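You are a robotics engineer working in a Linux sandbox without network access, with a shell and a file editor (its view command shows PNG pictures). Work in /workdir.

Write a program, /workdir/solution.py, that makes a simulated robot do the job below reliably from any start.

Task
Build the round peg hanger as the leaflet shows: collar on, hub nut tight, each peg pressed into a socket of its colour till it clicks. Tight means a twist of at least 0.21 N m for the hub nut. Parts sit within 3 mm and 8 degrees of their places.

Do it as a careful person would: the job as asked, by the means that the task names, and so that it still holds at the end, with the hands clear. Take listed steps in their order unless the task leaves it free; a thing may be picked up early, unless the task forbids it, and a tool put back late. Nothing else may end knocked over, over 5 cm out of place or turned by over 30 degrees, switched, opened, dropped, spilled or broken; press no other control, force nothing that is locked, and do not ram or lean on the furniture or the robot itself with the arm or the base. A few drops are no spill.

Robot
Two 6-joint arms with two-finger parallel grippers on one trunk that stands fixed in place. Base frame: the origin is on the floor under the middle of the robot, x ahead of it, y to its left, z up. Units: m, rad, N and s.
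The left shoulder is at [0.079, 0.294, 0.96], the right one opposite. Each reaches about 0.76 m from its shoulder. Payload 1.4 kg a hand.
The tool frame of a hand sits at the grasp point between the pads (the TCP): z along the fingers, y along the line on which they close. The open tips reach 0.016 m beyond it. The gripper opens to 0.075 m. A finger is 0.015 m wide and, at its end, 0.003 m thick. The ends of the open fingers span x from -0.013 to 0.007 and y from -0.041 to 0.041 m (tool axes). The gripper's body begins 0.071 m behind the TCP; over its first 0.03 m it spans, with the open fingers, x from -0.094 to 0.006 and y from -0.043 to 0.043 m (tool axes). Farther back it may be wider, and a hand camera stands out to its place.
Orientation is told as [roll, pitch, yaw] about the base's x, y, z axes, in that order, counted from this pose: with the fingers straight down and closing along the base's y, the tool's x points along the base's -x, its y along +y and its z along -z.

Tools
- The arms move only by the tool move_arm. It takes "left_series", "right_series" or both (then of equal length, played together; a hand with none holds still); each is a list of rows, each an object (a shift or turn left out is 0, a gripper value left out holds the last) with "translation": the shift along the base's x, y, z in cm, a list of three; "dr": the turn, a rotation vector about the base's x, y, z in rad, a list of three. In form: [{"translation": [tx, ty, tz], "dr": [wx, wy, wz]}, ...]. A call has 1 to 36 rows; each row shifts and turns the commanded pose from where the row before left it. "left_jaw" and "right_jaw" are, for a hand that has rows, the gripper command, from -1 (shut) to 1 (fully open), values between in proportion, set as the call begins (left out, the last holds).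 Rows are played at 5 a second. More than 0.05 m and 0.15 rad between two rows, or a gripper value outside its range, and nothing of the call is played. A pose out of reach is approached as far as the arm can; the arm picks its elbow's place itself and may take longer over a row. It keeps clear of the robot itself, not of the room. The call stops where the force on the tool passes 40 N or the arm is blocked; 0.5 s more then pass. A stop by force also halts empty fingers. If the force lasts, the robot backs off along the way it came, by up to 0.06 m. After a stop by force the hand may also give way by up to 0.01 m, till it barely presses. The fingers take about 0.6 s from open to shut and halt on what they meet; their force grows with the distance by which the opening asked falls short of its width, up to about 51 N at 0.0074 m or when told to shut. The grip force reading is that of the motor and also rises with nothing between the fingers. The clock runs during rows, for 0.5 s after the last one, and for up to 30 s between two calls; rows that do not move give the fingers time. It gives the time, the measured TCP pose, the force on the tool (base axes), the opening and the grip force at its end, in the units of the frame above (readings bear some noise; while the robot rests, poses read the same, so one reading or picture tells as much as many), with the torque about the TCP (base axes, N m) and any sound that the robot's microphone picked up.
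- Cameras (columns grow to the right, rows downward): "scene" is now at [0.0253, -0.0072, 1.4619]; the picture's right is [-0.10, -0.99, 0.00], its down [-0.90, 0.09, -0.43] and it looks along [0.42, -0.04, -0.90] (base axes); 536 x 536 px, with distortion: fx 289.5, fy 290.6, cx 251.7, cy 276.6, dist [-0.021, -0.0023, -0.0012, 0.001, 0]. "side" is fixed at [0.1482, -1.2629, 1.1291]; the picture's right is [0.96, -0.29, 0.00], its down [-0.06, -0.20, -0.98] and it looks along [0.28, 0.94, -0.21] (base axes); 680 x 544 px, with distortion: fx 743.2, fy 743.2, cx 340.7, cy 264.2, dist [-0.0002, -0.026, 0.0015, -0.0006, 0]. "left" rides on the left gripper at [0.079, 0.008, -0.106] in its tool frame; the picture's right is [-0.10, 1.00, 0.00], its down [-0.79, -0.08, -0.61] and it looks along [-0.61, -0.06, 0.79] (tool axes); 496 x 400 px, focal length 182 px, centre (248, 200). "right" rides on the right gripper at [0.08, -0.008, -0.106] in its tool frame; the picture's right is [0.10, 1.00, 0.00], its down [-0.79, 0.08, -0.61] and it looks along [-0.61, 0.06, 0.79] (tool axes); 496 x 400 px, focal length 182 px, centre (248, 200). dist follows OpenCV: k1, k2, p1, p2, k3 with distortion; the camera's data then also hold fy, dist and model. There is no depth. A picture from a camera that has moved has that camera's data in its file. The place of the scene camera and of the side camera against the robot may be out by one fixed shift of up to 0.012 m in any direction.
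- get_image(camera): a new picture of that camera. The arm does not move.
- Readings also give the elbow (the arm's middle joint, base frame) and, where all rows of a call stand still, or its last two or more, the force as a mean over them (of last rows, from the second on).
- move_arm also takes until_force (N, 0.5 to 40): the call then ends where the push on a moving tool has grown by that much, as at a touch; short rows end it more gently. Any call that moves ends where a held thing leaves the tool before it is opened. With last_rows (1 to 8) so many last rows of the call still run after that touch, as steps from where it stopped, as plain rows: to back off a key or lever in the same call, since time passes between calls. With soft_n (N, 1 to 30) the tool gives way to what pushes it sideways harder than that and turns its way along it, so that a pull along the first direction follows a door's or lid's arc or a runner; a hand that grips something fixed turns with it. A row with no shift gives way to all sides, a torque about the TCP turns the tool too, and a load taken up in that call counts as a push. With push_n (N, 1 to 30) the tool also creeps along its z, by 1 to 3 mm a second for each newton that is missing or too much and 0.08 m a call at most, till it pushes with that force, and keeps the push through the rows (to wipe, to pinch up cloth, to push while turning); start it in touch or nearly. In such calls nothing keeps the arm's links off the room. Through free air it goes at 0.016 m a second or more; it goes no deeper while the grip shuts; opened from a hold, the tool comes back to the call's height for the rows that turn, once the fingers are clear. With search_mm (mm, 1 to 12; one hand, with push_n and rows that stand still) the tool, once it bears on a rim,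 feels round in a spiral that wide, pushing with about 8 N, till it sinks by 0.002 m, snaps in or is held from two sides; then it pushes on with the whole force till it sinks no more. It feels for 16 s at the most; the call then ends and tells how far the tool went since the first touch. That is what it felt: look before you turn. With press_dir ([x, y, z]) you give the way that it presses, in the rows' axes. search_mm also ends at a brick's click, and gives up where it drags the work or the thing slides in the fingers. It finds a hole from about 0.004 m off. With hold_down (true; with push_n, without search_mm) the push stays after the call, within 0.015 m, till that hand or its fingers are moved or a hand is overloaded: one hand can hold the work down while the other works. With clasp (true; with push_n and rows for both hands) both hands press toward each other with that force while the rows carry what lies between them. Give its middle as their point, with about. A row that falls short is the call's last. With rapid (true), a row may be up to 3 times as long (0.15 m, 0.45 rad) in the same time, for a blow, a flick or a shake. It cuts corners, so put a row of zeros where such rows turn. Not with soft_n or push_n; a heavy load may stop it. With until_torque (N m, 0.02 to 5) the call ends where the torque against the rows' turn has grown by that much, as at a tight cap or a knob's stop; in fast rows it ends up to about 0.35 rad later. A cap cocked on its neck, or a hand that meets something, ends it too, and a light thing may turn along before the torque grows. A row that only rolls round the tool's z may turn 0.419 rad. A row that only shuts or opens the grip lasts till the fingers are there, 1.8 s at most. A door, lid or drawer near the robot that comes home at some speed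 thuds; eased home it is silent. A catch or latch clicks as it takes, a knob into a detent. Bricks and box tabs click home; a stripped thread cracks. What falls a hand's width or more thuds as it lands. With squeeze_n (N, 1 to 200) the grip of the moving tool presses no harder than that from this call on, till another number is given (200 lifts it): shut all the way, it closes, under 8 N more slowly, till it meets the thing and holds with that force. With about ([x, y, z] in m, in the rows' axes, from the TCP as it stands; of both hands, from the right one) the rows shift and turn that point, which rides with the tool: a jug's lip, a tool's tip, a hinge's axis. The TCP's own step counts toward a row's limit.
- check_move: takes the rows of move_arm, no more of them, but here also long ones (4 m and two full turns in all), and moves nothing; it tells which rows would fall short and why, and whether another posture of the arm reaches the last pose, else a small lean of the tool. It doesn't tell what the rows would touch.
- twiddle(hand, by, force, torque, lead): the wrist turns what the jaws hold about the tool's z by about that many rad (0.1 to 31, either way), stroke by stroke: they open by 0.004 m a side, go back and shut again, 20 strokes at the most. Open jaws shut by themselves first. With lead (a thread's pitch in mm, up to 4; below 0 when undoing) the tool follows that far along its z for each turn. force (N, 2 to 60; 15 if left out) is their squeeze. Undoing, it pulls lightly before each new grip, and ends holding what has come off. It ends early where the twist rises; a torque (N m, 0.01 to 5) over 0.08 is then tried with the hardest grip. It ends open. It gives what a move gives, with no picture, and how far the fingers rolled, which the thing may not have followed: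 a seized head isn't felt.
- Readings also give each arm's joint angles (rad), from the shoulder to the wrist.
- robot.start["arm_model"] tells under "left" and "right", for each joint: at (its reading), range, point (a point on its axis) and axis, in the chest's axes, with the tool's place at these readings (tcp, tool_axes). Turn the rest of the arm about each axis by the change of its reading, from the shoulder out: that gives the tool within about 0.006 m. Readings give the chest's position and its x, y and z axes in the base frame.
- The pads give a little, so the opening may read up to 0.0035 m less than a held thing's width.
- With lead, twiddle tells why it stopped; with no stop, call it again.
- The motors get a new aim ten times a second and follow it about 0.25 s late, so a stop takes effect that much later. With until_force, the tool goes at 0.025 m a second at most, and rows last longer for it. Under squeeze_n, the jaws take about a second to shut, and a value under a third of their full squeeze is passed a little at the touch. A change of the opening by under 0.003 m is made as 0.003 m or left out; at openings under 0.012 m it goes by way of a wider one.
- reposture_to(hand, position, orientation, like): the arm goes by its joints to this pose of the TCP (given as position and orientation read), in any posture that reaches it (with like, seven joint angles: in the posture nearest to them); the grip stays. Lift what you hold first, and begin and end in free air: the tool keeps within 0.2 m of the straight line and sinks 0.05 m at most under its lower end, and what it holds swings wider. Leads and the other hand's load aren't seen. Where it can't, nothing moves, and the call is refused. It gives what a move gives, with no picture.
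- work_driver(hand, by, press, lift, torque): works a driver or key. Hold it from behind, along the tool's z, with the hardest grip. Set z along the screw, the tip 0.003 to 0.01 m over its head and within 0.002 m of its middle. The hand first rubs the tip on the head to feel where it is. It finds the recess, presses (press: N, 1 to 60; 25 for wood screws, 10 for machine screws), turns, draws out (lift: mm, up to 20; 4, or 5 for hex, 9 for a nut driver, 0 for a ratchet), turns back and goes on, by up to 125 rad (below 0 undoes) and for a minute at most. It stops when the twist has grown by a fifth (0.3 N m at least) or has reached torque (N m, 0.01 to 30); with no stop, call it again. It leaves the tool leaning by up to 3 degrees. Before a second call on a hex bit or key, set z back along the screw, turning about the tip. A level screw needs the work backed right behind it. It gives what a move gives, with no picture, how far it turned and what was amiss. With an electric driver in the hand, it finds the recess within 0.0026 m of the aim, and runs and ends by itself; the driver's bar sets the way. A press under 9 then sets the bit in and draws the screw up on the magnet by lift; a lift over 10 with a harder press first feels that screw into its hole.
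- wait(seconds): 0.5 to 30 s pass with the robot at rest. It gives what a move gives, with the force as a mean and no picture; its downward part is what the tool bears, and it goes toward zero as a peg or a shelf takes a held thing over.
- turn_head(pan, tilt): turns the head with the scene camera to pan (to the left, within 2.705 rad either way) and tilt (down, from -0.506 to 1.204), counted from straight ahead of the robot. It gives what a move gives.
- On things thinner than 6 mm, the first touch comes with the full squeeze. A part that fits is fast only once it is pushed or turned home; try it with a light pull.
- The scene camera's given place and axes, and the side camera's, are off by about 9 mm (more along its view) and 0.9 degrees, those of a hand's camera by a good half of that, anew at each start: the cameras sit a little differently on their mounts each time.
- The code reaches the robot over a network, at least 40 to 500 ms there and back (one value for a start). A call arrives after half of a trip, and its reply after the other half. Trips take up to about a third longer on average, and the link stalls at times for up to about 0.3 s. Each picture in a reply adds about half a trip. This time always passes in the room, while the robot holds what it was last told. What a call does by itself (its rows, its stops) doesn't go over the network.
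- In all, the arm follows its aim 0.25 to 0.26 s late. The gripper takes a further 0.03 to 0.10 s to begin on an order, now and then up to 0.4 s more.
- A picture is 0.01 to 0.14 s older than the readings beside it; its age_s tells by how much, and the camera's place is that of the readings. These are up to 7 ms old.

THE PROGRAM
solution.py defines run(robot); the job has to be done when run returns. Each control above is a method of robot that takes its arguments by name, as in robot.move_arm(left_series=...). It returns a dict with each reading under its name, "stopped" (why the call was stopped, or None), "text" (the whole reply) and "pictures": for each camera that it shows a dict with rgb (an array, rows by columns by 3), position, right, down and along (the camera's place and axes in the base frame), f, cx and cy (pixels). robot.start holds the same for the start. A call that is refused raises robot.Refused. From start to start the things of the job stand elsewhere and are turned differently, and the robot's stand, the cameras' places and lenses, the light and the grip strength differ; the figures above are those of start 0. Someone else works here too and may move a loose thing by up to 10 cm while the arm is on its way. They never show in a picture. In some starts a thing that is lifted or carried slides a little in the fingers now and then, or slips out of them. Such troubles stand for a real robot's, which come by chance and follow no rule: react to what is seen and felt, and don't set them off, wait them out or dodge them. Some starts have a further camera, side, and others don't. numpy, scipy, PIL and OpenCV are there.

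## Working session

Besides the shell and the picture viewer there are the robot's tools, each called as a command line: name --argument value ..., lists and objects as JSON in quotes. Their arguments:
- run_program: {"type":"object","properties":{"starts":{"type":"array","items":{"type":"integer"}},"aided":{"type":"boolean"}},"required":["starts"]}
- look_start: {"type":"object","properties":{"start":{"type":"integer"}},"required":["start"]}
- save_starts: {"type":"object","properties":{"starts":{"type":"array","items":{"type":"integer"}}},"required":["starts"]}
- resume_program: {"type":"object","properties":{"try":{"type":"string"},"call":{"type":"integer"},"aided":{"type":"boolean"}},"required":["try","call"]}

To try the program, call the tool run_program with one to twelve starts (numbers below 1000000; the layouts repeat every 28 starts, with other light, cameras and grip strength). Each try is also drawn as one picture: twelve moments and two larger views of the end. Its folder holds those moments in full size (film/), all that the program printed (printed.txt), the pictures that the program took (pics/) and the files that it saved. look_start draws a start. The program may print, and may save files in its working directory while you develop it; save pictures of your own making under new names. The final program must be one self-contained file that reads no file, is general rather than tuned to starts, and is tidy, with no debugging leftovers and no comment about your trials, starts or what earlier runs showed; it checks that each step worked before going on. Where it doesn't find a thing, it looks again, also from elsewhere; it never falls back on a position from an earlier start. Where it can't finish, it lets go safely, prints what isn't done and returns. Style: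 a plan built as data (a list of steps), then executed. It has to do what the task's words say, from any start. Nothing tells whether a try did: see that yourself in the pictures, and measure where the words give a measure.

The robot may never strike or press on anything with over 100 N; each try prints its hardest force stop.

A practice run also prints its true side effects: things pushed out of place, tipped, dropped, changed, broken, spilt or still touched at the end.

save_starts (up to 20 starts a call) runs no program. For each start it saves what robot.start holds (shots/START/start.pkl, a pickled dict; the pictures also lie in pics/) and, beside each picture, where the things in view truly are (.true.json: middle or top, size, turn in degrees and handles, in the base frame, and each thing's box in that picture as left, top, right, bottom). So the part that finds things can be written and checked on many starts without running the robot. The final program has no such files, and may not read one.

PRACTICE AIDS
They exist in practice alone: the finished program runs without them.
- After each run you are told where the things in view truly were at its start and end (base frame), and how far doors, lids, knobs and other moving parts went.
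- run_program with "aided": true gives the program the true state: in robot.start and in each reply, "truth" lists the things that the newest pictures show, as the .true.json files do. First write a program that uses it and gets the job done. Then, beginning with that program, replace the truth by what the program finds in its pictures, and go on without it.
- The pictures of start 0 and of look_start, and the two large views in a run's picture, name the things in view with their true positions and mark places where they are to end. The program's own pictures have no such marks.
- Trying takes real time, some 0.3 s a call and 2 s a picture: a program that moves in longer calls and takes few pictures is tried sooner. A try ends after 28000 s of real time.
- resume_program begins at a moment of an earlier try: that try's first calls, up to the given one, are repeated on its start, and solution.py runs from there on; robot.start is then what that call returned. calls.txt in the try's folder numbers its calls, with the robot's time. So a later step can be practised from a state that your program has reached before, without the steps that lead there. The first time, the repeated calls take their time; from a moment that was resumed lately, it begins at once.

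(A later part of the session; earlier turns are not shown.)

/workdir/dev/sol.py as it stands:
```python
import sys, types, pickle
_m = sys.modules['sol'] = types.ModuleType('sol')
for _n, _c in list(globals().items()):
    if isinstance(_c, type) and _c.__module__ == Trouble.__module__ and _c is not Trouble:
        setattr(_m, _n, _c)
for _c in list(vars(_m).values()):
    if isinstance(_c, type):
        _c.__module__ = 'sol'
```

```bash
cd /workdir && wc -l src/*.py && cat build.sh
```

```text
  158 src/1_geometry.py
  148 src/2_shapes.py
  288 src/3_vision.py
  272 src/4_work.py
  176 src/5_arm.py
   81 src/6_plan.py
  157 src/7_job.py
  356 src/8_job.py
   28 src/9_run.py
   77 src/debug.py
 1741 total
#!/bin/bash
# build.sh [extra files]: dev build;  build.sh final: the tidy file
cd /workdir
if [ "$1" = final ]; then cat src/[1-9]_*.py | grep -v '# DEV$' > solution.py
else cat src/[1-9]_*.py "$@" dev/sol.py src/debug.py > solution.py; fi
python3 -m py_compile solution.py && wc -l solution.py
```

```bash
cd /workdir && cat src/1_geometry.py src/2_shapes.py
```

```text
"""Builds the round peg hanger: collar on, hub nut tight, each peg clicked into a socket of its colour.

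The head camera finds the work. A hand's camera then lays a model of the kit over its picture, which tells
where the fingers, the wheel and the part truly are before every grip and every fit.
"""
import copy
import itertools
from collections import namedtuple
from functools import partial
from operator import attrgetter

import cv2
import numpy as np
from numpy.linalg import inv, norm
from scipy.optimize import linear_sum_assignment
from scipy.spatial import cKDTree
from scipy.spatial.transform import Rotation


class Trouble(Exception):
    """Something did not go as it should."""


# ---------------------------------------------------------------- poses

def shift(p):
    T = np.tile(np.eye(4), np.shape(p)[:-1] + (1, 1))
    T[..., :3, 3] = p
    return T


def up(z):
    return shift(np.multiply.outer(z, [0, 0, 1]))


def turn(axis, angle):
    i, j = (axis + 1) % 3, (axis + 2) % 3
    T = np.tile(np.eye(4), np.shape(angle) + (1, 1))
    T[..., i, i] = T[..., j, j] = np.cos(angle)
    T[..., j, i], T[..., i, j] = np.sin(angle), -np.sin(angle)
    return T


rx, ry, rz = (partial(turn, axis) for axis in range(3))


def twist(x):
    """The pose with the shift x[:3] and the rotation vector x[3:]."""
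    x = np.asarray(x, float)
    T = shift(x[..., :3])
    T[..., :3, :3] = Rotation.from_rotvec(x[..., 3:]).as_matrix()
    return T


def untwist(T):
    return np.r_[T[:3, 3], Rotation.from_matrix(T[:3, :3]).as_rotvec()]


def step_between(A, B):
    """Shift and turn from pose A to pose B, in the base's axes."""
    return np.r_[B[:3, 3] - A[:3, 3], untwist(B @ inv(A))[3:]]


def apply(T, points):
    if np.ndim(points) == 1:
        return T[..., :3, :3] @ points + T[..., :3, 3]
    return points @ T[..., :3, :3].swapaxes(-1, -2) + T[..., None, :3, 3]


def lean(T):
    """The angle between a pose's z and the vertical."""
    return np.arccos(np.clip(T[..., 2, 2], -1, 1))


def grid(*axes):
    return np.stack(np.meshgrid(*axes, indexing='ij'), -1).reshape(-1, len(axes)).astype(float)


def spread(half, step):
    return np.arange(-round(half / step), round(half / step) + 1) * step


def lattice(x, y, z, step):
    return grid(spread(x, step), spread(y, step), spread(z, step))


def circle(count):
    return np.arange(count) * 2 * np.pi / count


# ---------------------------------------------------------------- the arms' kinematics

SIDE = {'left': 1.0, 'right': -1.0}
DOWN = ry(np.pi)
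SHOULDER, UPPER_ARM, FOREARM, FOREARM_BEND, WRIST = 0.02, 0.264, np.hypot(0.245, 0.06), np.arctan2(0.06, 0.245), 0.074
FLANGE = DOWN @ shift([0.044, 0, 0.1663])
# For each joint: the way to it from the one before, and its axis.
LINKS = [(np.eye(4), 2), (shift([SHOULDER, 0, 0]), 1), (up(UPPER_ARM) @ ry(-FOREARM_BEND), 1),
         (up(FOREARM) @ ry(FOREARM_BEND - np.pi), 1), (up(-WRIST), 0), (np.eye(4), 2)]
LOW = np.array([-2.58, -1.536, 0.24, -1.536, -1.536, -2.059])
HIGH = np.array([2.58, 2.059, 3.054, 1.536, 1.536, 2.059])


def arm_base(hand):
    return np.array([0.06, 0.3 * SIDE[hand], 0.96])


def joint_frames(hand, q):
    frames = [shift(arm_base(hand))]
    for (link, axis), angle in zip(LINKS, np.moveaxis(q, -1, 0)):
        frames.append(frames[-1] @ link @ turn(axis, angle))
    return frames[1:]


def forward(hand, q):
    return joint_frames(hand, q)[-1] @ FLANGE


def jacobian(hand, q, point):
    """How a point of the tool shifts, and the tool turns, with each joint: one row a joint."""
    frames = joint_frames(hand, q)
    at = apply(frames[-1] @ FLANGE, point)
    return np.stack([np.concatenate([np.cross(T[..., :3, axis], at - T[..., :3, 3]), T[..., :3, axis]], -1)
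                     for T, (_, axis) in zip(frames, LINKS)], -2)


def wrist_angles(M):
    return np.arctan2(M[..., 0, 2], M[..., 2, 2]), np.arcsin(np.clip(-M[..., 1, 2], -1, 1)), np.arctan2(M[..., 1, 0], M[..., 1, 1])


def inverse(hand, T, spare=0.0):
    """Joint angles for tool poses, as near as the arm gets, and the stretch that is left over."""
    W = T @ inv(FLANGE)
    x, y, z = np.moveaxis(W[..., :3, 3] - arm_base(hand), -1, 0)
    swing = np.arctan2(y, x)
    pitch, roll, spin = wrist_angles(rz(-swing) @ W)
    out, high = np.hypot(x, y) - SHOULDER + WRIST * np.sin(pitch), z + WRIST * np.cos(pitch)
    stretch, most = np.hypot(out, high), UPPER_ARM + FOREARM - spare
    cosine = (np.clip(stretch, 0.02, most) ** 2 - UPPER_ARM ** 2 - FOREARM ** 2) / (2 * UPPER_ARM * FOREARM)
    elbow = np.arccos(np.minimum(cosine, 1))
    lift = np.arctan2(out, high) - np.arctan2(FOREARM * np.sin(elbow), UPPER_ARM + FOREARM * cosine)
    elbow = elbow + FOREARM_BEND
    return np.stack([swing, lift, elbow, pitch + np.pi - lift - elbow, roll, spin], -1), most - stretch


def read_pose(reply, hand):
    roll, pitch, yaw = reply[hand + '_orientation']
    return shift(reply[hand + '_position']) @ rz(yaw) @ ry(pitch) @ rx(roll) @ DOWN


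def read_joints(reply, hand):
    """The joint angles that agree best with both their own readings and that of the tool's pose."""
    q = (np.delete(reply[hand + '_joint angles'], 2) - [0, 0, 0, 0, np.pi / 2, 0]) * [-SIDE[hand], 1, 1, 1, SIDE[hand], SIDE[hand]]
    weight = np.repeat([4, 1], 3)
    J = jacobian(hand, q, np.zeros(3)) * weight
    return q + np.linalg.solve(J @ J.T + np.eye(6), J @ (step_between(forward(hand, q), read_pose(reply, hand)) * weight))


# ---------------------------------------------------------------- the kit and the hand, as convex solids

def disc(radius, z0, z1, x=0.0, y=0.0, sides=16):
    rim = np.tile(circle(sides), 2)
    return np.column_stack([x + radius * np.cos(rim), y + radius * np.sin(rim), np.repeat([z0, z1], sides)])


def box(x0, x1, y0, y1, z0, z1):
    return grid([x0, x1], [y0, y1], [z0, z1])


# Both the bench's frame and the wheel's lie on the mat, in the middle of their thing.
MAT_X, MAT_Y, TABLE_Z, RACK_Z = 0.149, 0.379, -0.008, 0.012
HUB_Z, SOCKET_Z, STUD_Z, THREAD_PITCH = 0.012, 0.0155, 0.0435, 0.00125
RING_HEIGHT, STEM, THREAD_START = 0.016, 0.010, 0.035
SNUG_Z = HUB_Z + RING_HEIGHT
RACK_ROWS = (-0.075, 0.005, 0.085)
RACK_HOLES = shift(grid(RACK_ROWS, [-0.332, -0.277, -0.222, 0.222, 0.277, 0.332], [RACK_Z]))
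COLOURS = ('white', 'red', 'yellow', 'blue')
SOCKETS = ([(COLOURS[1 + i % 3], shift(apply(rz(a), [0.128, 0, SOCKET_Z]))) for i, a in enumerate(circle(12))]
           + [('white', shift(apply(rz(a + np.pi / 6), [0.068, 0, SOCKET_Z]))) for a in circle(6)])
# Every place on the wheel, with the kind of part that belongs there.
SEATS = [('collar', up(HUB_Z)), ('nut', up(THREAD_START))] + SOCKETS

BENCH = ([('wood', box(-MAT_X - 0.025, MAT_X + 0.03, -MAT_Y - 0.05, MAT_Y + 0.03, TABLE_Z, TABLE_Z)),
          ('mat', box(-MAT_X, MAT_X, -MAT_Y, MAT_Y, 0, 0))]
         + [('wood', box(x - 0.0118, x + 0.0118, s * 0.2003, s * 0.3537, 0, RACK_Z)) for s in (1, -1) for x in RACK_ROWS])
RIM_PIECE = np.vstack([apply(rz(a), grid([0.1246, 0.132], [0], [0, 0.0102])) for a in circle(36)[:2]])
WHEEL = ([('teal', apply(rz(a), RIM_PIECE)) for a in circle(36)]
         + [('teal', apply(rz(a + np.pi / 6), box(0, 0.128, -0.0031, 0.0031, 0, 0.010))) for a in circle(6)]
         + [('teal', disc(0.0177, 0, HUB_Z, sides=24))]
         + [('teal', disc(0.0089, 0, 0.0145, *T[:2, 3])) for _, T in SOCKETS]
         + [(colour, disc(0.0092, 0.0148, SOCKET_Z, *T[:2, 3])) for colour, T in SOCKETS]
         + [('hole', disc(0.0032, SOCKET_Z, SOCKET_Z, *T[:2, 3], sides=10)) for _, T in SOCKETS])
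STUD = [[('teal', disc(0.004, HUB_Z, 0.026, sides=12))], [('steel', disc(0.004, SNUG_Z, STUD_Z, sides=12))]]

# For keeping clear, things are filled with balls of this radius.
BALL = 0.007
BENCH_BALLS = np.vstack([grid([x - 0.005, x + 0.005], s * np.arange(0.206, 0.35, 0.006), [RACK_Z - BALL])
                         for s in (1, -1) for x in RACK_ROWS])
WHEEL_BALLS = np.vstack([apply(rz(circle(120)), [0.128, 0, 0.004]), grid([0], [0], np.arange(0.005, STUD_Z - 0.004, 0.004))]
                        + [apply(rz(a + np.pi / 6), grid(np.arange(0.006, 0.128, 0.006), [0], [0.003])) for a in circle(6)]
                        + [disc(0.003, SOCKET_Z - BALL, 0, *T[:2, 3], sides=4) for _, T in SOCKETS])


class Peg:
    """A peg about the seat of its flange. Its stem points down z and its legs spread along y."""
    opening, widths, clicks = 0.036, (0.008, 0.026), True
    pads = np.array([[-0.003, 0, 0], [0.003, 0, 0.012]])
    tip = np.array([0, 0, -STEM])
    spins = rz(circle(2))
    easy_tilt = np.radians(18)
    core, surround = 0.004, 0.05
    faces = [0, np.pi / 2]
    # Turns in which it may be found, and in which it may be laid down.
    found_in = np.array([rz(a) @ ry(np.pi / 2) @ rz(face) for face in faces for a in circle(36)])
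    laid_in = found_in[:36:3]

    def __init__(self, colour):
        size = 1.25 if colour == 'white' else 1.0
        legs = [[(s * 0.0066, 0.033), (s * 0.0098, 0.0045), (s * 0.008, 0.0045), (0, 0.036)] for s in (1, -1)]
        head = [(s * y, z) for s in (1, -1) for y, z in ((0.0036, 0.060), (0.0066, 0.0445), (0.0066, 0.033))]
        slabs = [size * np.array([[x, y, z] for x in (-0.0058, 0.0058) for y, z in side]) for side in legs + [head]]
        pieces = [disc(0.0028, -STEM, 0, sides=10), disc(0.0062, 0, 0.002, sides=12), disc(0.002, 0, 0.035 * size, sides=6)]
        self.material, self.body = colour, [(colour, points) for points in pieces + slabs]
        self.top, self.grip_z, self.middle = 0.060 * size, 0.048 * size, np.array([0, 0, 0.027 * size])
        self.balls = np.vstack([grid([0], [0], np.linspace(-0.004, self.top - 0.005, 14)),
                                grid([0], [-0.004 * size, 0.004 * size], np.linspace(0.006, 0.02, 3))])

    def solids(self, eye, sunk):
        return self.body[1:] if sunk else self.body

    def entry(self, place):
        """How far above its place the part begins to go in."""
        return STEM

    def favour(self, T):
        """How much likelier than others a loose pose is, on the scale of a picture's fit."""
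        return -0.1 * abs(T[2, 2])


class Ring:
    """The collar or the nut, about the middle of its underside."""
    opening, widths, clicks = 0.042, (0.022, 0.033), False
    pads = np.array([[0, 0, 0.007], [0, 0, 0.010]])
    tip = np.zeros(3)
    easy_tilt = np.radians(15)
    core, surround = 0.009, 0.022
    top, grip_z, middle = RING_HEIGHT, 0.011, np.array([0, 0, RING_HEIGHT / 2])
    faces = [0]
    laid_in = np.array([np.eye(4)] + [rz(a) @ ry(np.pi / 2) for a in circle(12)])

    def __init__(self, material, radius, boss):
        self.material, self.boss = material, boss
        self.spins = rz(circle(24))
        tilts = (0.45, 0.85, np.pi / 2) + (2.6,) * (boss > 0)
        self.found_in = np.array([np.eye(4)] + [rz(a) @ ry(tilt) for a in circle(12) for tilt in tilts] + [DOWN] * (boss > 0))
        if not boss:
            self.spins = np.vstack([self.spins, self.spins @ up(RING_HEIGHT) @ DOWN])
        self.drums = [(0.009, 0, boss)] * (boss > 0) + [(radius, boss, RING_HEIGHT)]
        self.balls = disc(radius - BALL, BALL, RING_HEIGHT - BALL, sides=8)

    def solids(self, eye, sunk):
        solids = []
        for radius, z0, z1 in self.drums[::1 if eye[2] > self.boss else -1]:
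            solids.append((self.material, disc(radius, z0, z1, sides=24)))
            solids += [('face', disc(radius, z, z, sides=24)) for z, shows in ((z0, eye[2] < z0), (z1, eye[2] > z1)) if shows]
        ends = [z for z, shows in ((0, eye[2] < 0), (RING_HEIGHT, eye[2] > RING_HEIGHT)) if shows and not sunk]
        return solids + [('hole', disc(0.0043, z, z, sides=12)) for z in ends]

    def entry(self, place):
        return STUD_Z - place[2, 3]

    def favour(self, T):
        return 0.07 * (T[2, 2] > 0.9999) - 0.04 * (self.boss > 0 and T[2, 2] < -0.3)


SHAPES = {'collar': Ring('black', 0.015, 0), 'nut': Ring('orange', 0.014, 0.005), **{colour: Peg(colour) for colour in COLOURS}}

# Sections of a finger: z, front x, back x, thickness.
FINGER = np.array([[15.5, 5.5, 3.5, 0.2], [12, 7, -3.7, 1.4], [2, 7, -12.8, 3.4], [-12, 7, -22.2, 5.6],
                   [-26, 7, -30.1, 11.1], [-40, 7, -41, 17.1], [-54, 7, -55, 22.8]]) / 1000
HAND_BODY = [('unknown', box(-0.094, 0.009, -0.08, 0.08, -0.1, -0.050))]
CAMERA = np.array([0.079, 0, -0.106])
FULL_OPENING = 0.075


def finger_sections(width):
    """Triangles across each finger, from the tip back."""
    return np.array([[[[x, s * (width / 2 + y), z] for x, y in ((front, thick), (front, -0.001), (back, -0.001))]
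                      for z, front, back, thick in FINGER] for s in (1, -1)])


def finger_solids(width):
    return [('hand', np.vstack(cuts[i:i + 2])) for cuts in finger_sections(width) for i in range(len(cuts) - 1)]


def hand_points(width):
    """Points on the outside of the fingers, the gripper's body and the camera."""
    cuts = finger_sections(width)
    cuts = np.concatenate([cuts, (cuts[:, 1:] + cuts[:, :-1]) / 2], 1)
    fingers = np.concatenate([cuts, (cuts[:, :, :1] + cuts[:, :, 2:]) / 2], 2).reshape(-1, 3)
    body = np.vstack([grid([-0.094, -0.05, -0.008], spread(0.045, 0.015), [-0.056]), disc(0.043, -0.1, -0.16, -0.054, sides=8)])
    boom = grid([0.025, 0.04, 0.055], [0], [-0.1])
    camera = CAMERA + grid([-0.016, 0.016], [-0.02, 0.02], [-0.02, 0.013])
    return np.vstack([fingers, body, boom, camera])
```

```bash
cd /workdir && cat src/3_vision.py
```

```text
# ---------------------------------------------------------------- pictures

# The look of each material against the mat: red-green, yellow-blue and brightness.
MATERIALS = {'unknown': (0, 0, 0), 'mat': (0, 0, 0), 'wood': (.11, .18, .04), 'teal': (-.27, -.05, 0), 'red': (.38, .20, -.03),
             'yellow': (.06, .28, .08), 'blue': (-.11, -.27, -.03), 'white': (0, .01, .12), 'hole': (0, 0, -.14),
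             'steel': (0, 0, .06), 'face': (0, 0, .06), 'orange': (.28, .28, .04), 'black': (0, 0, -.22), 'hand': (0, 0, -.16)}
CODE = {name: i for i, name in enumerate(MATERIALS)}
LOOK = np.array(list(MATERIALS.values()))
VARIABLE = [CODE[name] for name in ('white', 'steel', 'face', 'hand')]
NEAR = 0.012


def ramp(x, x0, x1):
    return np.clip((x - x0) / (x1 - x0), 0, 1)


class View:
    """An undistorted picture with its pinhole data and the look of each pixel."""

    def __init__(self, picture):
        rgb = np.ascontiguousarray(picture['rgb'])
        self.f = float(picture['f'])
        self.centre = np.array([picture['cx'], picture['cy']]) - 0.5
        if 'dist' in picture:
            old, new = (np.array([[self.f, 0, self.centre[0]], [0, fy, self.centre[1]], [0, 0, 1]]) for fy in (picture['fy'], self.f))
            rgb = cv2.undistort(rgb, old, np.array(picture['dist'], float), None, new)
        self.rgb = cv2.GaussianBlur(rgb.astype(np.float32), (0, 0), 0.6)
        self.h, self.w = rgb.shape[:2]
        axes = Rotation.from_matrix(np.array([picture['right'], picture['down'], picture['along']]).T)
        self.told = twist(np.r_[picture['position'], axes.as_rotvec()])
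        self.balance(np.zeros((self.h, self.w), bool))

    def balance(self, mat):
        """Takes the colour of the pixels that show the mat as neutral."""
        pixels = self.rgb[mat]
        pixels = pixels[pixels.max(1) < 245]
        grey = np.full(3, 120.0)
        if len(pixels) > 200:
            total = pixels.sum(1, keepdims=True) + 1
            grey = np.median(pixels / total, axis=0) * np.median(total)
        r, g, b = np.moveaxis((self.rgb + 4) / (grey + 4).astype(np.float32), -1, 0)
        total = r + g + b
        self.look = np.dstack([(r - g) / (total + 0.15), (r + g - 2 * b) / (2 * total + 0.3), 0.2 * np.log(total / 3)])

    def window(self, P, radius):
        """The part of the picture around a point in the camera's frame."""
        half = min(int(radius * self.f / max(P[2], NEAR)), self.h // 2)
        u, v = np.clip(np.round(self.pixels(P)) - half, 0, [self.w - 2 * half, self.h - 2 * half]).astype(int)
        window = copy.copy(self)
        window.rgb, window.look = (image[v:v + 2 * half, u:u + 2 * half] for image in (self.rgb, self.look))
        window.centre, window.h, window.w = self.centre - [u, v], 2 * half, 2 * half
        return window

    def pixels(self, P):
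        return P[..., :2] / P[..., 2:] * self.f + self.centre

    def rays(self, uv):
        return np.concatenate([(uv - self.centre) / self.f, np.ones(uv.shape[:-1] + (1,))], -1)

    def on_plane(self, uv, T):
        """The points (camera frame) where the pixels' rays meet the xy plane of T."""
        rays = self.rays(uv)
        return rays * (T[:3, 3] @ T[:3, 2] / (rays @ T[:3, 2]))[..., None]


def sample(image, uv):
    uv = uv.astype(np.float32)
    return cv2.remap(image, uv[..., 0], uv[..., 1], cv2.INTER_LINEAR)


def likeness(look, material):
    """How much pixels look like a material, from 0 to 1."""
    red, yellow, bright = np.moveaxis(look, -1, 0)
    strength = np.hypot(red, yellow)
    if material == 'black':
        return ramp(bright, -0.10, -0.17) * ramp(strength, 0.16, 0.10)
    if material == 'white':
        return ramp(bright, 0.03, 0.07) * ramp(strength, 0.10, 0.06)
    weak, strong, width = {'wood': (0.04, 0.2, 0.25), 'teal': (0.04, 0.12, 0.5), 'blue': (0.06, 0.14, 0.4), 'red': (0.08, 0.2, 0.22),
                           'yellow': (0.1, 0.2, 0.2), 'orange': (0.2, 0.3, 0.22)}[material]
    off = np.angle((red + 1j * yellow) / complex(*MATERIALS[material][:2]))
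    return (ramp(strength, weak, strong) * np.exp(-0.5 * (off / width) ** 2)).astype(np.float32)


def outline(view, P):
    """Corners (camera frame) and pixels of a convex solid's silhouette."""
    ahead = P[:, 2] > NEAR
    if not ahead.all():
        if not ahead.any():
            return None
        a, b = P[ahead][:, None], P[~ahead][None]
        P = np.vstack([P[ahead], (a + (b - a) * (NEAR - a[..., 2:]) / (b[..., 2:] - a[..., 2:])).reshape(-1, 3)])
    uv = view.pixels(P)
    if (uv.max(0) < -40).any() or (uv.min(0) > [view.w + 40, view.h + 40]).any():
        return None
    hull = cv2.convexHull(uv.astype(np.float32), returnPoints=False)[:, 0]
    return (P[hull], uv[hull]) if len(hull) > 2 else None


class Painting:
    """The model as a camera should see it. Things are (solids, pose in the camera frame, poses that move it), back to front."""

    def __init__(self, view, things):
        self.view, self.things = view, things
        self.solid = np.zeros((2 * view.h, 2 * view.w), np.int32)
        material, owner, self.corners = [0], [-1], [None]
        for k, (solids, T, _) in enumerate(things):
            for name, points in solids:
                shape = outline(view, apply(T, points))
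                if shape is not None:
                    cv2.fillConvexPoly(self.solid, np.round((shape[1] * 2 + 0.5) * 8).astype(np.int32), len(owner), shift=3)
                    material.append(CODE[name]), owner.append(k), self.corners.append(shape[0])
        self.material, self.owner = np.array(material), np.array(owner)

    def materials(self):
        return self.material[self.solid[::2, ::2]]

    def moved_by(self, block):
        """The pixels of the things that a pose moves."""
        return np.array([block in thing[2] for thing in self.things] + [False])[self.owner][self.solid[::2, ::2]]

    def edges(self, spacing):
        """Visible points on the outlines: place, normal in the picture, inner and outer material, and thing."""
        view, material = self.view, self.material
        chosen = [i for i, k in enumerate(self.owner) if i and self.things[k][2]]
        if not chosen:
            return np.zeros((0, 3)), np.zeros((0, 2)), *np.zeros((3, 0), int)
        A = np.vstack([self.corners[i] for i in chosen])
        B = np.vstack([np.roll(self.corners[i], -1, 0) for i in chosen])
        index = np.concatenate([np.full(len(self.corners[i]), i) for i in chosen])
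        a, along = view.pixels(A), view.pixels(B) - view.pixels(A)
        length = norm(along, axis=1) + 1e-9
        ends = np.cumsum(length)
        at = np.arange(spacing / 2, ends[-1], spacing)
        e = np.searchsorted(ends, at)
        t = (1 - (ends[e] - at) / length[e])[:, None]
        uv = a[e] + along[e] * t
        P = view.rays(uv) / ((1 - t) / A[e, 2:] + t / B[e, 2:])
        n = along[e][:, ::-1] * [1, -1] / length[e, None]
        keep = ((uv > 4) & (uv < [view.w - 5, view.h - 5])).all(1)
        P, uv, n, index = P[keep], uv[keep], n[keep], index[e][keep]
        within, inner, outer, beyond = (self.solid[tuple(np.round((uv + d * n) * 2 + 0.5).astype(int).T[::-1])]
                                        for d in (-1.8, -0.8, 1.0, 2.2))
        own, other = material[index], material[outer]
        keep = ((inner == index) & (outer < index) & (other != own) & (material[beyond] == other) & (material[within] == own)
                & (own > 0) & ((other > 0) | (own != CODE['wood'])))
        return P[keep], n[keep], own[keep], other[keep], self.owner[index][keep]


def edge_strength(step, inner, outer):
    """How well steps in look (one row an edge) agree with the materials on the two sides."""
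    expected = LOOK[inner] - LOOK[outer]
    size = norm(expected, axis=1, keepdims=True) + 1e-6
    score = np.einsum('ntc,nc->nt', step, expected / size) / np.maximum(size, 0.1)
    anything = (inner != CODE['hole']) & (np.isin(outer, [0, CODE['face']]) | np.isin(inner, VARIABLE))
    score[anything] = norm(step[anything], axis=2) / 0.12
    return score


def find_edges(view, uv, n, inner, outer, reach):
    """The offset of the picture's edge along each normal, and how clear that edge is (0 to 1)."""
    t = spread(reach + 3, 0.5)
    look = sample(view.look, uv[:, None] + n[:, None] * t[:, None])
    score, t = edge_strength(look[:, :-6] - look[:, 6:], inner, outer), t[3:-3]
    near = np.tanh(1.5 * score) * np.exp(-0.5 * (t / (1.3 * reach)) ** 2) + 0.05 * np.minimum(score, 3)
    best, rows = np.argmax(np.where(np.abs(t) <= reach, near, -9), 1), np.arange(len(uv))
    fine = spread(2.5, 0.5)
    rgb = sample(view.rgb, uv[:, None] + n[:, None] * (t[best, None] + fine)[..., None])
    slope = np.einsum('ntc,nc->nt', rgb[:, :-2] - rgb[:, 2:], rgb[:, 1] - rgb[:, -2])
    peak = 1 + np.argmax(slope[:, 1:-1], 1)
    before, top, after = (slope[rows, peak + k] for k in (-1, 0, 1))
    between = np.clip(0.5 * (after - before) / np.maximum(2 * top - before - after, 1e-6), -1, 1)
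    return t[best] + fine[peak + 1] + 0.5 * between, ramp(score[rows, best], 0.15, 0.6)


def edge_jacobian(view, P, n, T):
    """How the edges' offsets change when the thing at T (camera frame) moves by a twist in its own frame."""
    g = np.column_stack([n, -(n * P[:, :2]).sum(1) / P[:, 2]]) * view.f / P[:, 2:] @ T[:3, :3]
    return np.hstack([g, np.cross(apply(inv(T), P), g)])


def fit_poses(view, scene, poses, sigmas, reaches, priors=None):
    """Fits several poses to the picture at once. Gives them, and how many of each one's edges were found and sought.

    scene(poses) gives the things to paint, and for each pose the frame that it sets.
    """
    priors = poses if priors is None else priors
    stiff = np.diag(np.concatenate(sigmas) ** -2.0)
    found = sought = np.zeros(len(poses))
    for reach in reaches:
        things, frames = scene(poses)
        P, n, inner, outer, owner = Painting(view, things).edges(2.5)
        if len(P) < 8:
            break
        offset, clear = find_edges(view, view.pixels(P), n, inner, outer, reach)
        trust = np.minimum(P[:, 2] / 0.1, 1)
        moved = np.array([[b in thing[2] for b in range(len(poses))] for thing in things])[owner]
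        J = np.hstack([edge_jacobian(view, P, n, T) * moved[:, b, None] for b, T in enumerate(frames)])
        J, offset = J * trust[:, None], offset * trust
        off = np.concatenate([untwist(inv(prior) @ T) for prior, T in zip(priors, poses)])
        x = np.zeros(len(off))
        for scale in np.geomspace(reach, max(0.2 * reach, 0.5), 8):
            weight = clear / (1 + ((offset - J @ x) / scale) ** 2) ** 2
            x = np.linalg.solve(J.T @ (J * weight[:, None]) + stiff, J.T @ (weight * offset) - stiff @ off)
        poses = [T @ twist(step) for T, step in zip(poses, x.reshape(-1, 6))]
        block = np.array([max(thing[2], default=0) for thing in things])[owner]
        found = np.bincount(block, trust ** 2 * (clear > 0.3) * (np.abs(offset - J @ x) < 0.9), len(poses))
        sought = np.bincount(block, trust ** 2, len(poses))
    return poses, found, sought


def match_colours(view, things, block, floor, frame, stages):
    """The move, within a frame, that best lays the colours of what a pose moves over those of the picture.

    Each stage is a list of twists to try after the best one so far.
    """
    painting = Painting(view, things)
    materials, chosen = painting.materials(), painting.moved_by(block)
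    colours = ('teal', 'red', 'yellow', 'blue', 'wood')
    model = np.dstack([likeness(LOOK, name)[materials] for name in colours])
    around = (cv2.dilate(chosen.astype(np.uint8), np.ones((9, 9))) > 0) & (materials > 0) & (materials != CODE['hand'])
    move = np.eye(4)
    if around.sum() < 50:
        return move
    model = cv2.GaussianBlur((model - model[around].mean(0)).astype(np.float32) * around[..., None], (0, 0), 1.5)
    seen = cv2.GaussianBlur(np.dstack([likeness(view.look, name) * (materials != CODE['hand']) for name in colours]), (0, 0), 1.5)
    seen[[0, -1]] = seen[:, [0, -1]] = 0
    v, u = np.nonzero(around)
    pick = np.random.default_rng(0).permutation(len(u))[:1500]
    points = apply(inv(frame), view.on_plane(np.column_stack([u, v])[pick], floor))
    weight = model[v[pick], u[pick]]
    for stage in stages:
        tries, scores = move @ twist(stage), []
        for some in np.array_split(tries, 1 + len(tries) // 300):
            x = np.clip(np.round(view.pixels(apply(frame @ some, points))), 0, [view.w - 1, view.h - 1]).astype(int)
            scores.append(np.einsum('gpc,pc->g', seen[x[..., 1], x[..., 0]], weight))
        move = tries[np.argmax(np.concatenate(scores))]
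    return move


def match_outline(view, things, block, frame, twists):
    """The move, within a frame, that lays the outline of what a pose moves on the clearest edges, and how clear they are."""
    P, n, inner, outer, owner = Painting(view, things).edges(2.0)
    own = np.array([block in thing[2] for thing in things])[owner]
    if own.sum() < 8:
        return np.eye(4), 0
    moves = twist(twists)
    uv = view.pixels(apply(frame @ moves, apply(inv(frame), P[own])))
    step = sample(view.look, uv - 1.2 * n[own]) - sample(view.look, uv + 1.2 * n[own])
    clear = np.tanh(edge_strength(step.swapaxes(0, 1), inner[own], outer[own])).mean(0)
    return moves[np.argmax(clear)], clear.max()


def match_shape(view, things, frame, shifts):
    """For each shift within a frame, how well the first thing's outline then runs along the picture's edges, however faint."""
    P, n, inner, outer, _ = Painting(view, things).edges(2.0)
    if len(P) < 8:
        return np.zeros(len(shifts))
    uv = view.pixels(P[:, None] + shifts @ frame[:3, :3].T)
    across, along = (sample(view.look, uv - d[:, None]) - sample(view.look, uv + d[:, None]) for d in (n, n[:, ::-1] * [1, -1]))
    a, b = (across ** 2).sum(2), (along ** 2).sum(2)
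    grain = 6 * np.median((np.diff(view.look[::2], axis=0) ** 2).sum(2)) + 1e-7
    weight = np.where(inner == CODE['hole'], 2.5, 1)
    enough = max(weight.sum(), 0.035 * view.f / P[:, 2].mean()) + 4
    return weight @ ((a * (edge_strength(across, inner, outer) > 0) - b) / (a + b + grain)) / enough


def match_tint(view, things, material):
    """How well the picture's colour, where the first thing shows, bears out its material (0 to 1)."""
    painting = Painting(view, things)
    shown = painting.moved_by(0) & (painting.materials() != CODE['hole'])
    around = (cv2.dilate(shown.astype(np.uint8), np.ones((15, 15))) > 0) & (painting.solid[::2, ::2] == 0)
    body, around = view.look[shown & (painting.materials() == CODE[material])], view.look[around]
    if min(shown.sum(), len(around)) < 10:
        return 0
    tint = view.look[shown][:, :2] @ [1, 1j]
    if material not in ('black', 'white'):
        off = np.abs(np.angle(tint / complex(*MATERIALS[material][:2])))
        return ramp((ramp(np.abs(tint), 0.03, 0.06) * ramp(off, 0.8, 0.45)).mean(), 0.15, 0.5)
    contrast = (body[:, 2] - np.median(around[:, 2])) * np.sign(MATERIALS[material][2])
    shade = ramp(contrast, 0, 0.07).mean() if len(body) > shown.sum() / 5 else 1
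    return ramp(ramp(np.abs(tint), 0.12, 0.07).mean(), 0.5, 0.9) * ramp(shade, 0.2, 0.6)


def planar(shift_range, shift_step, turns):
    return grid(spread(shift_range, shift_step), spread(shift_range, shift_step), [0], [0], [0], turns)
```

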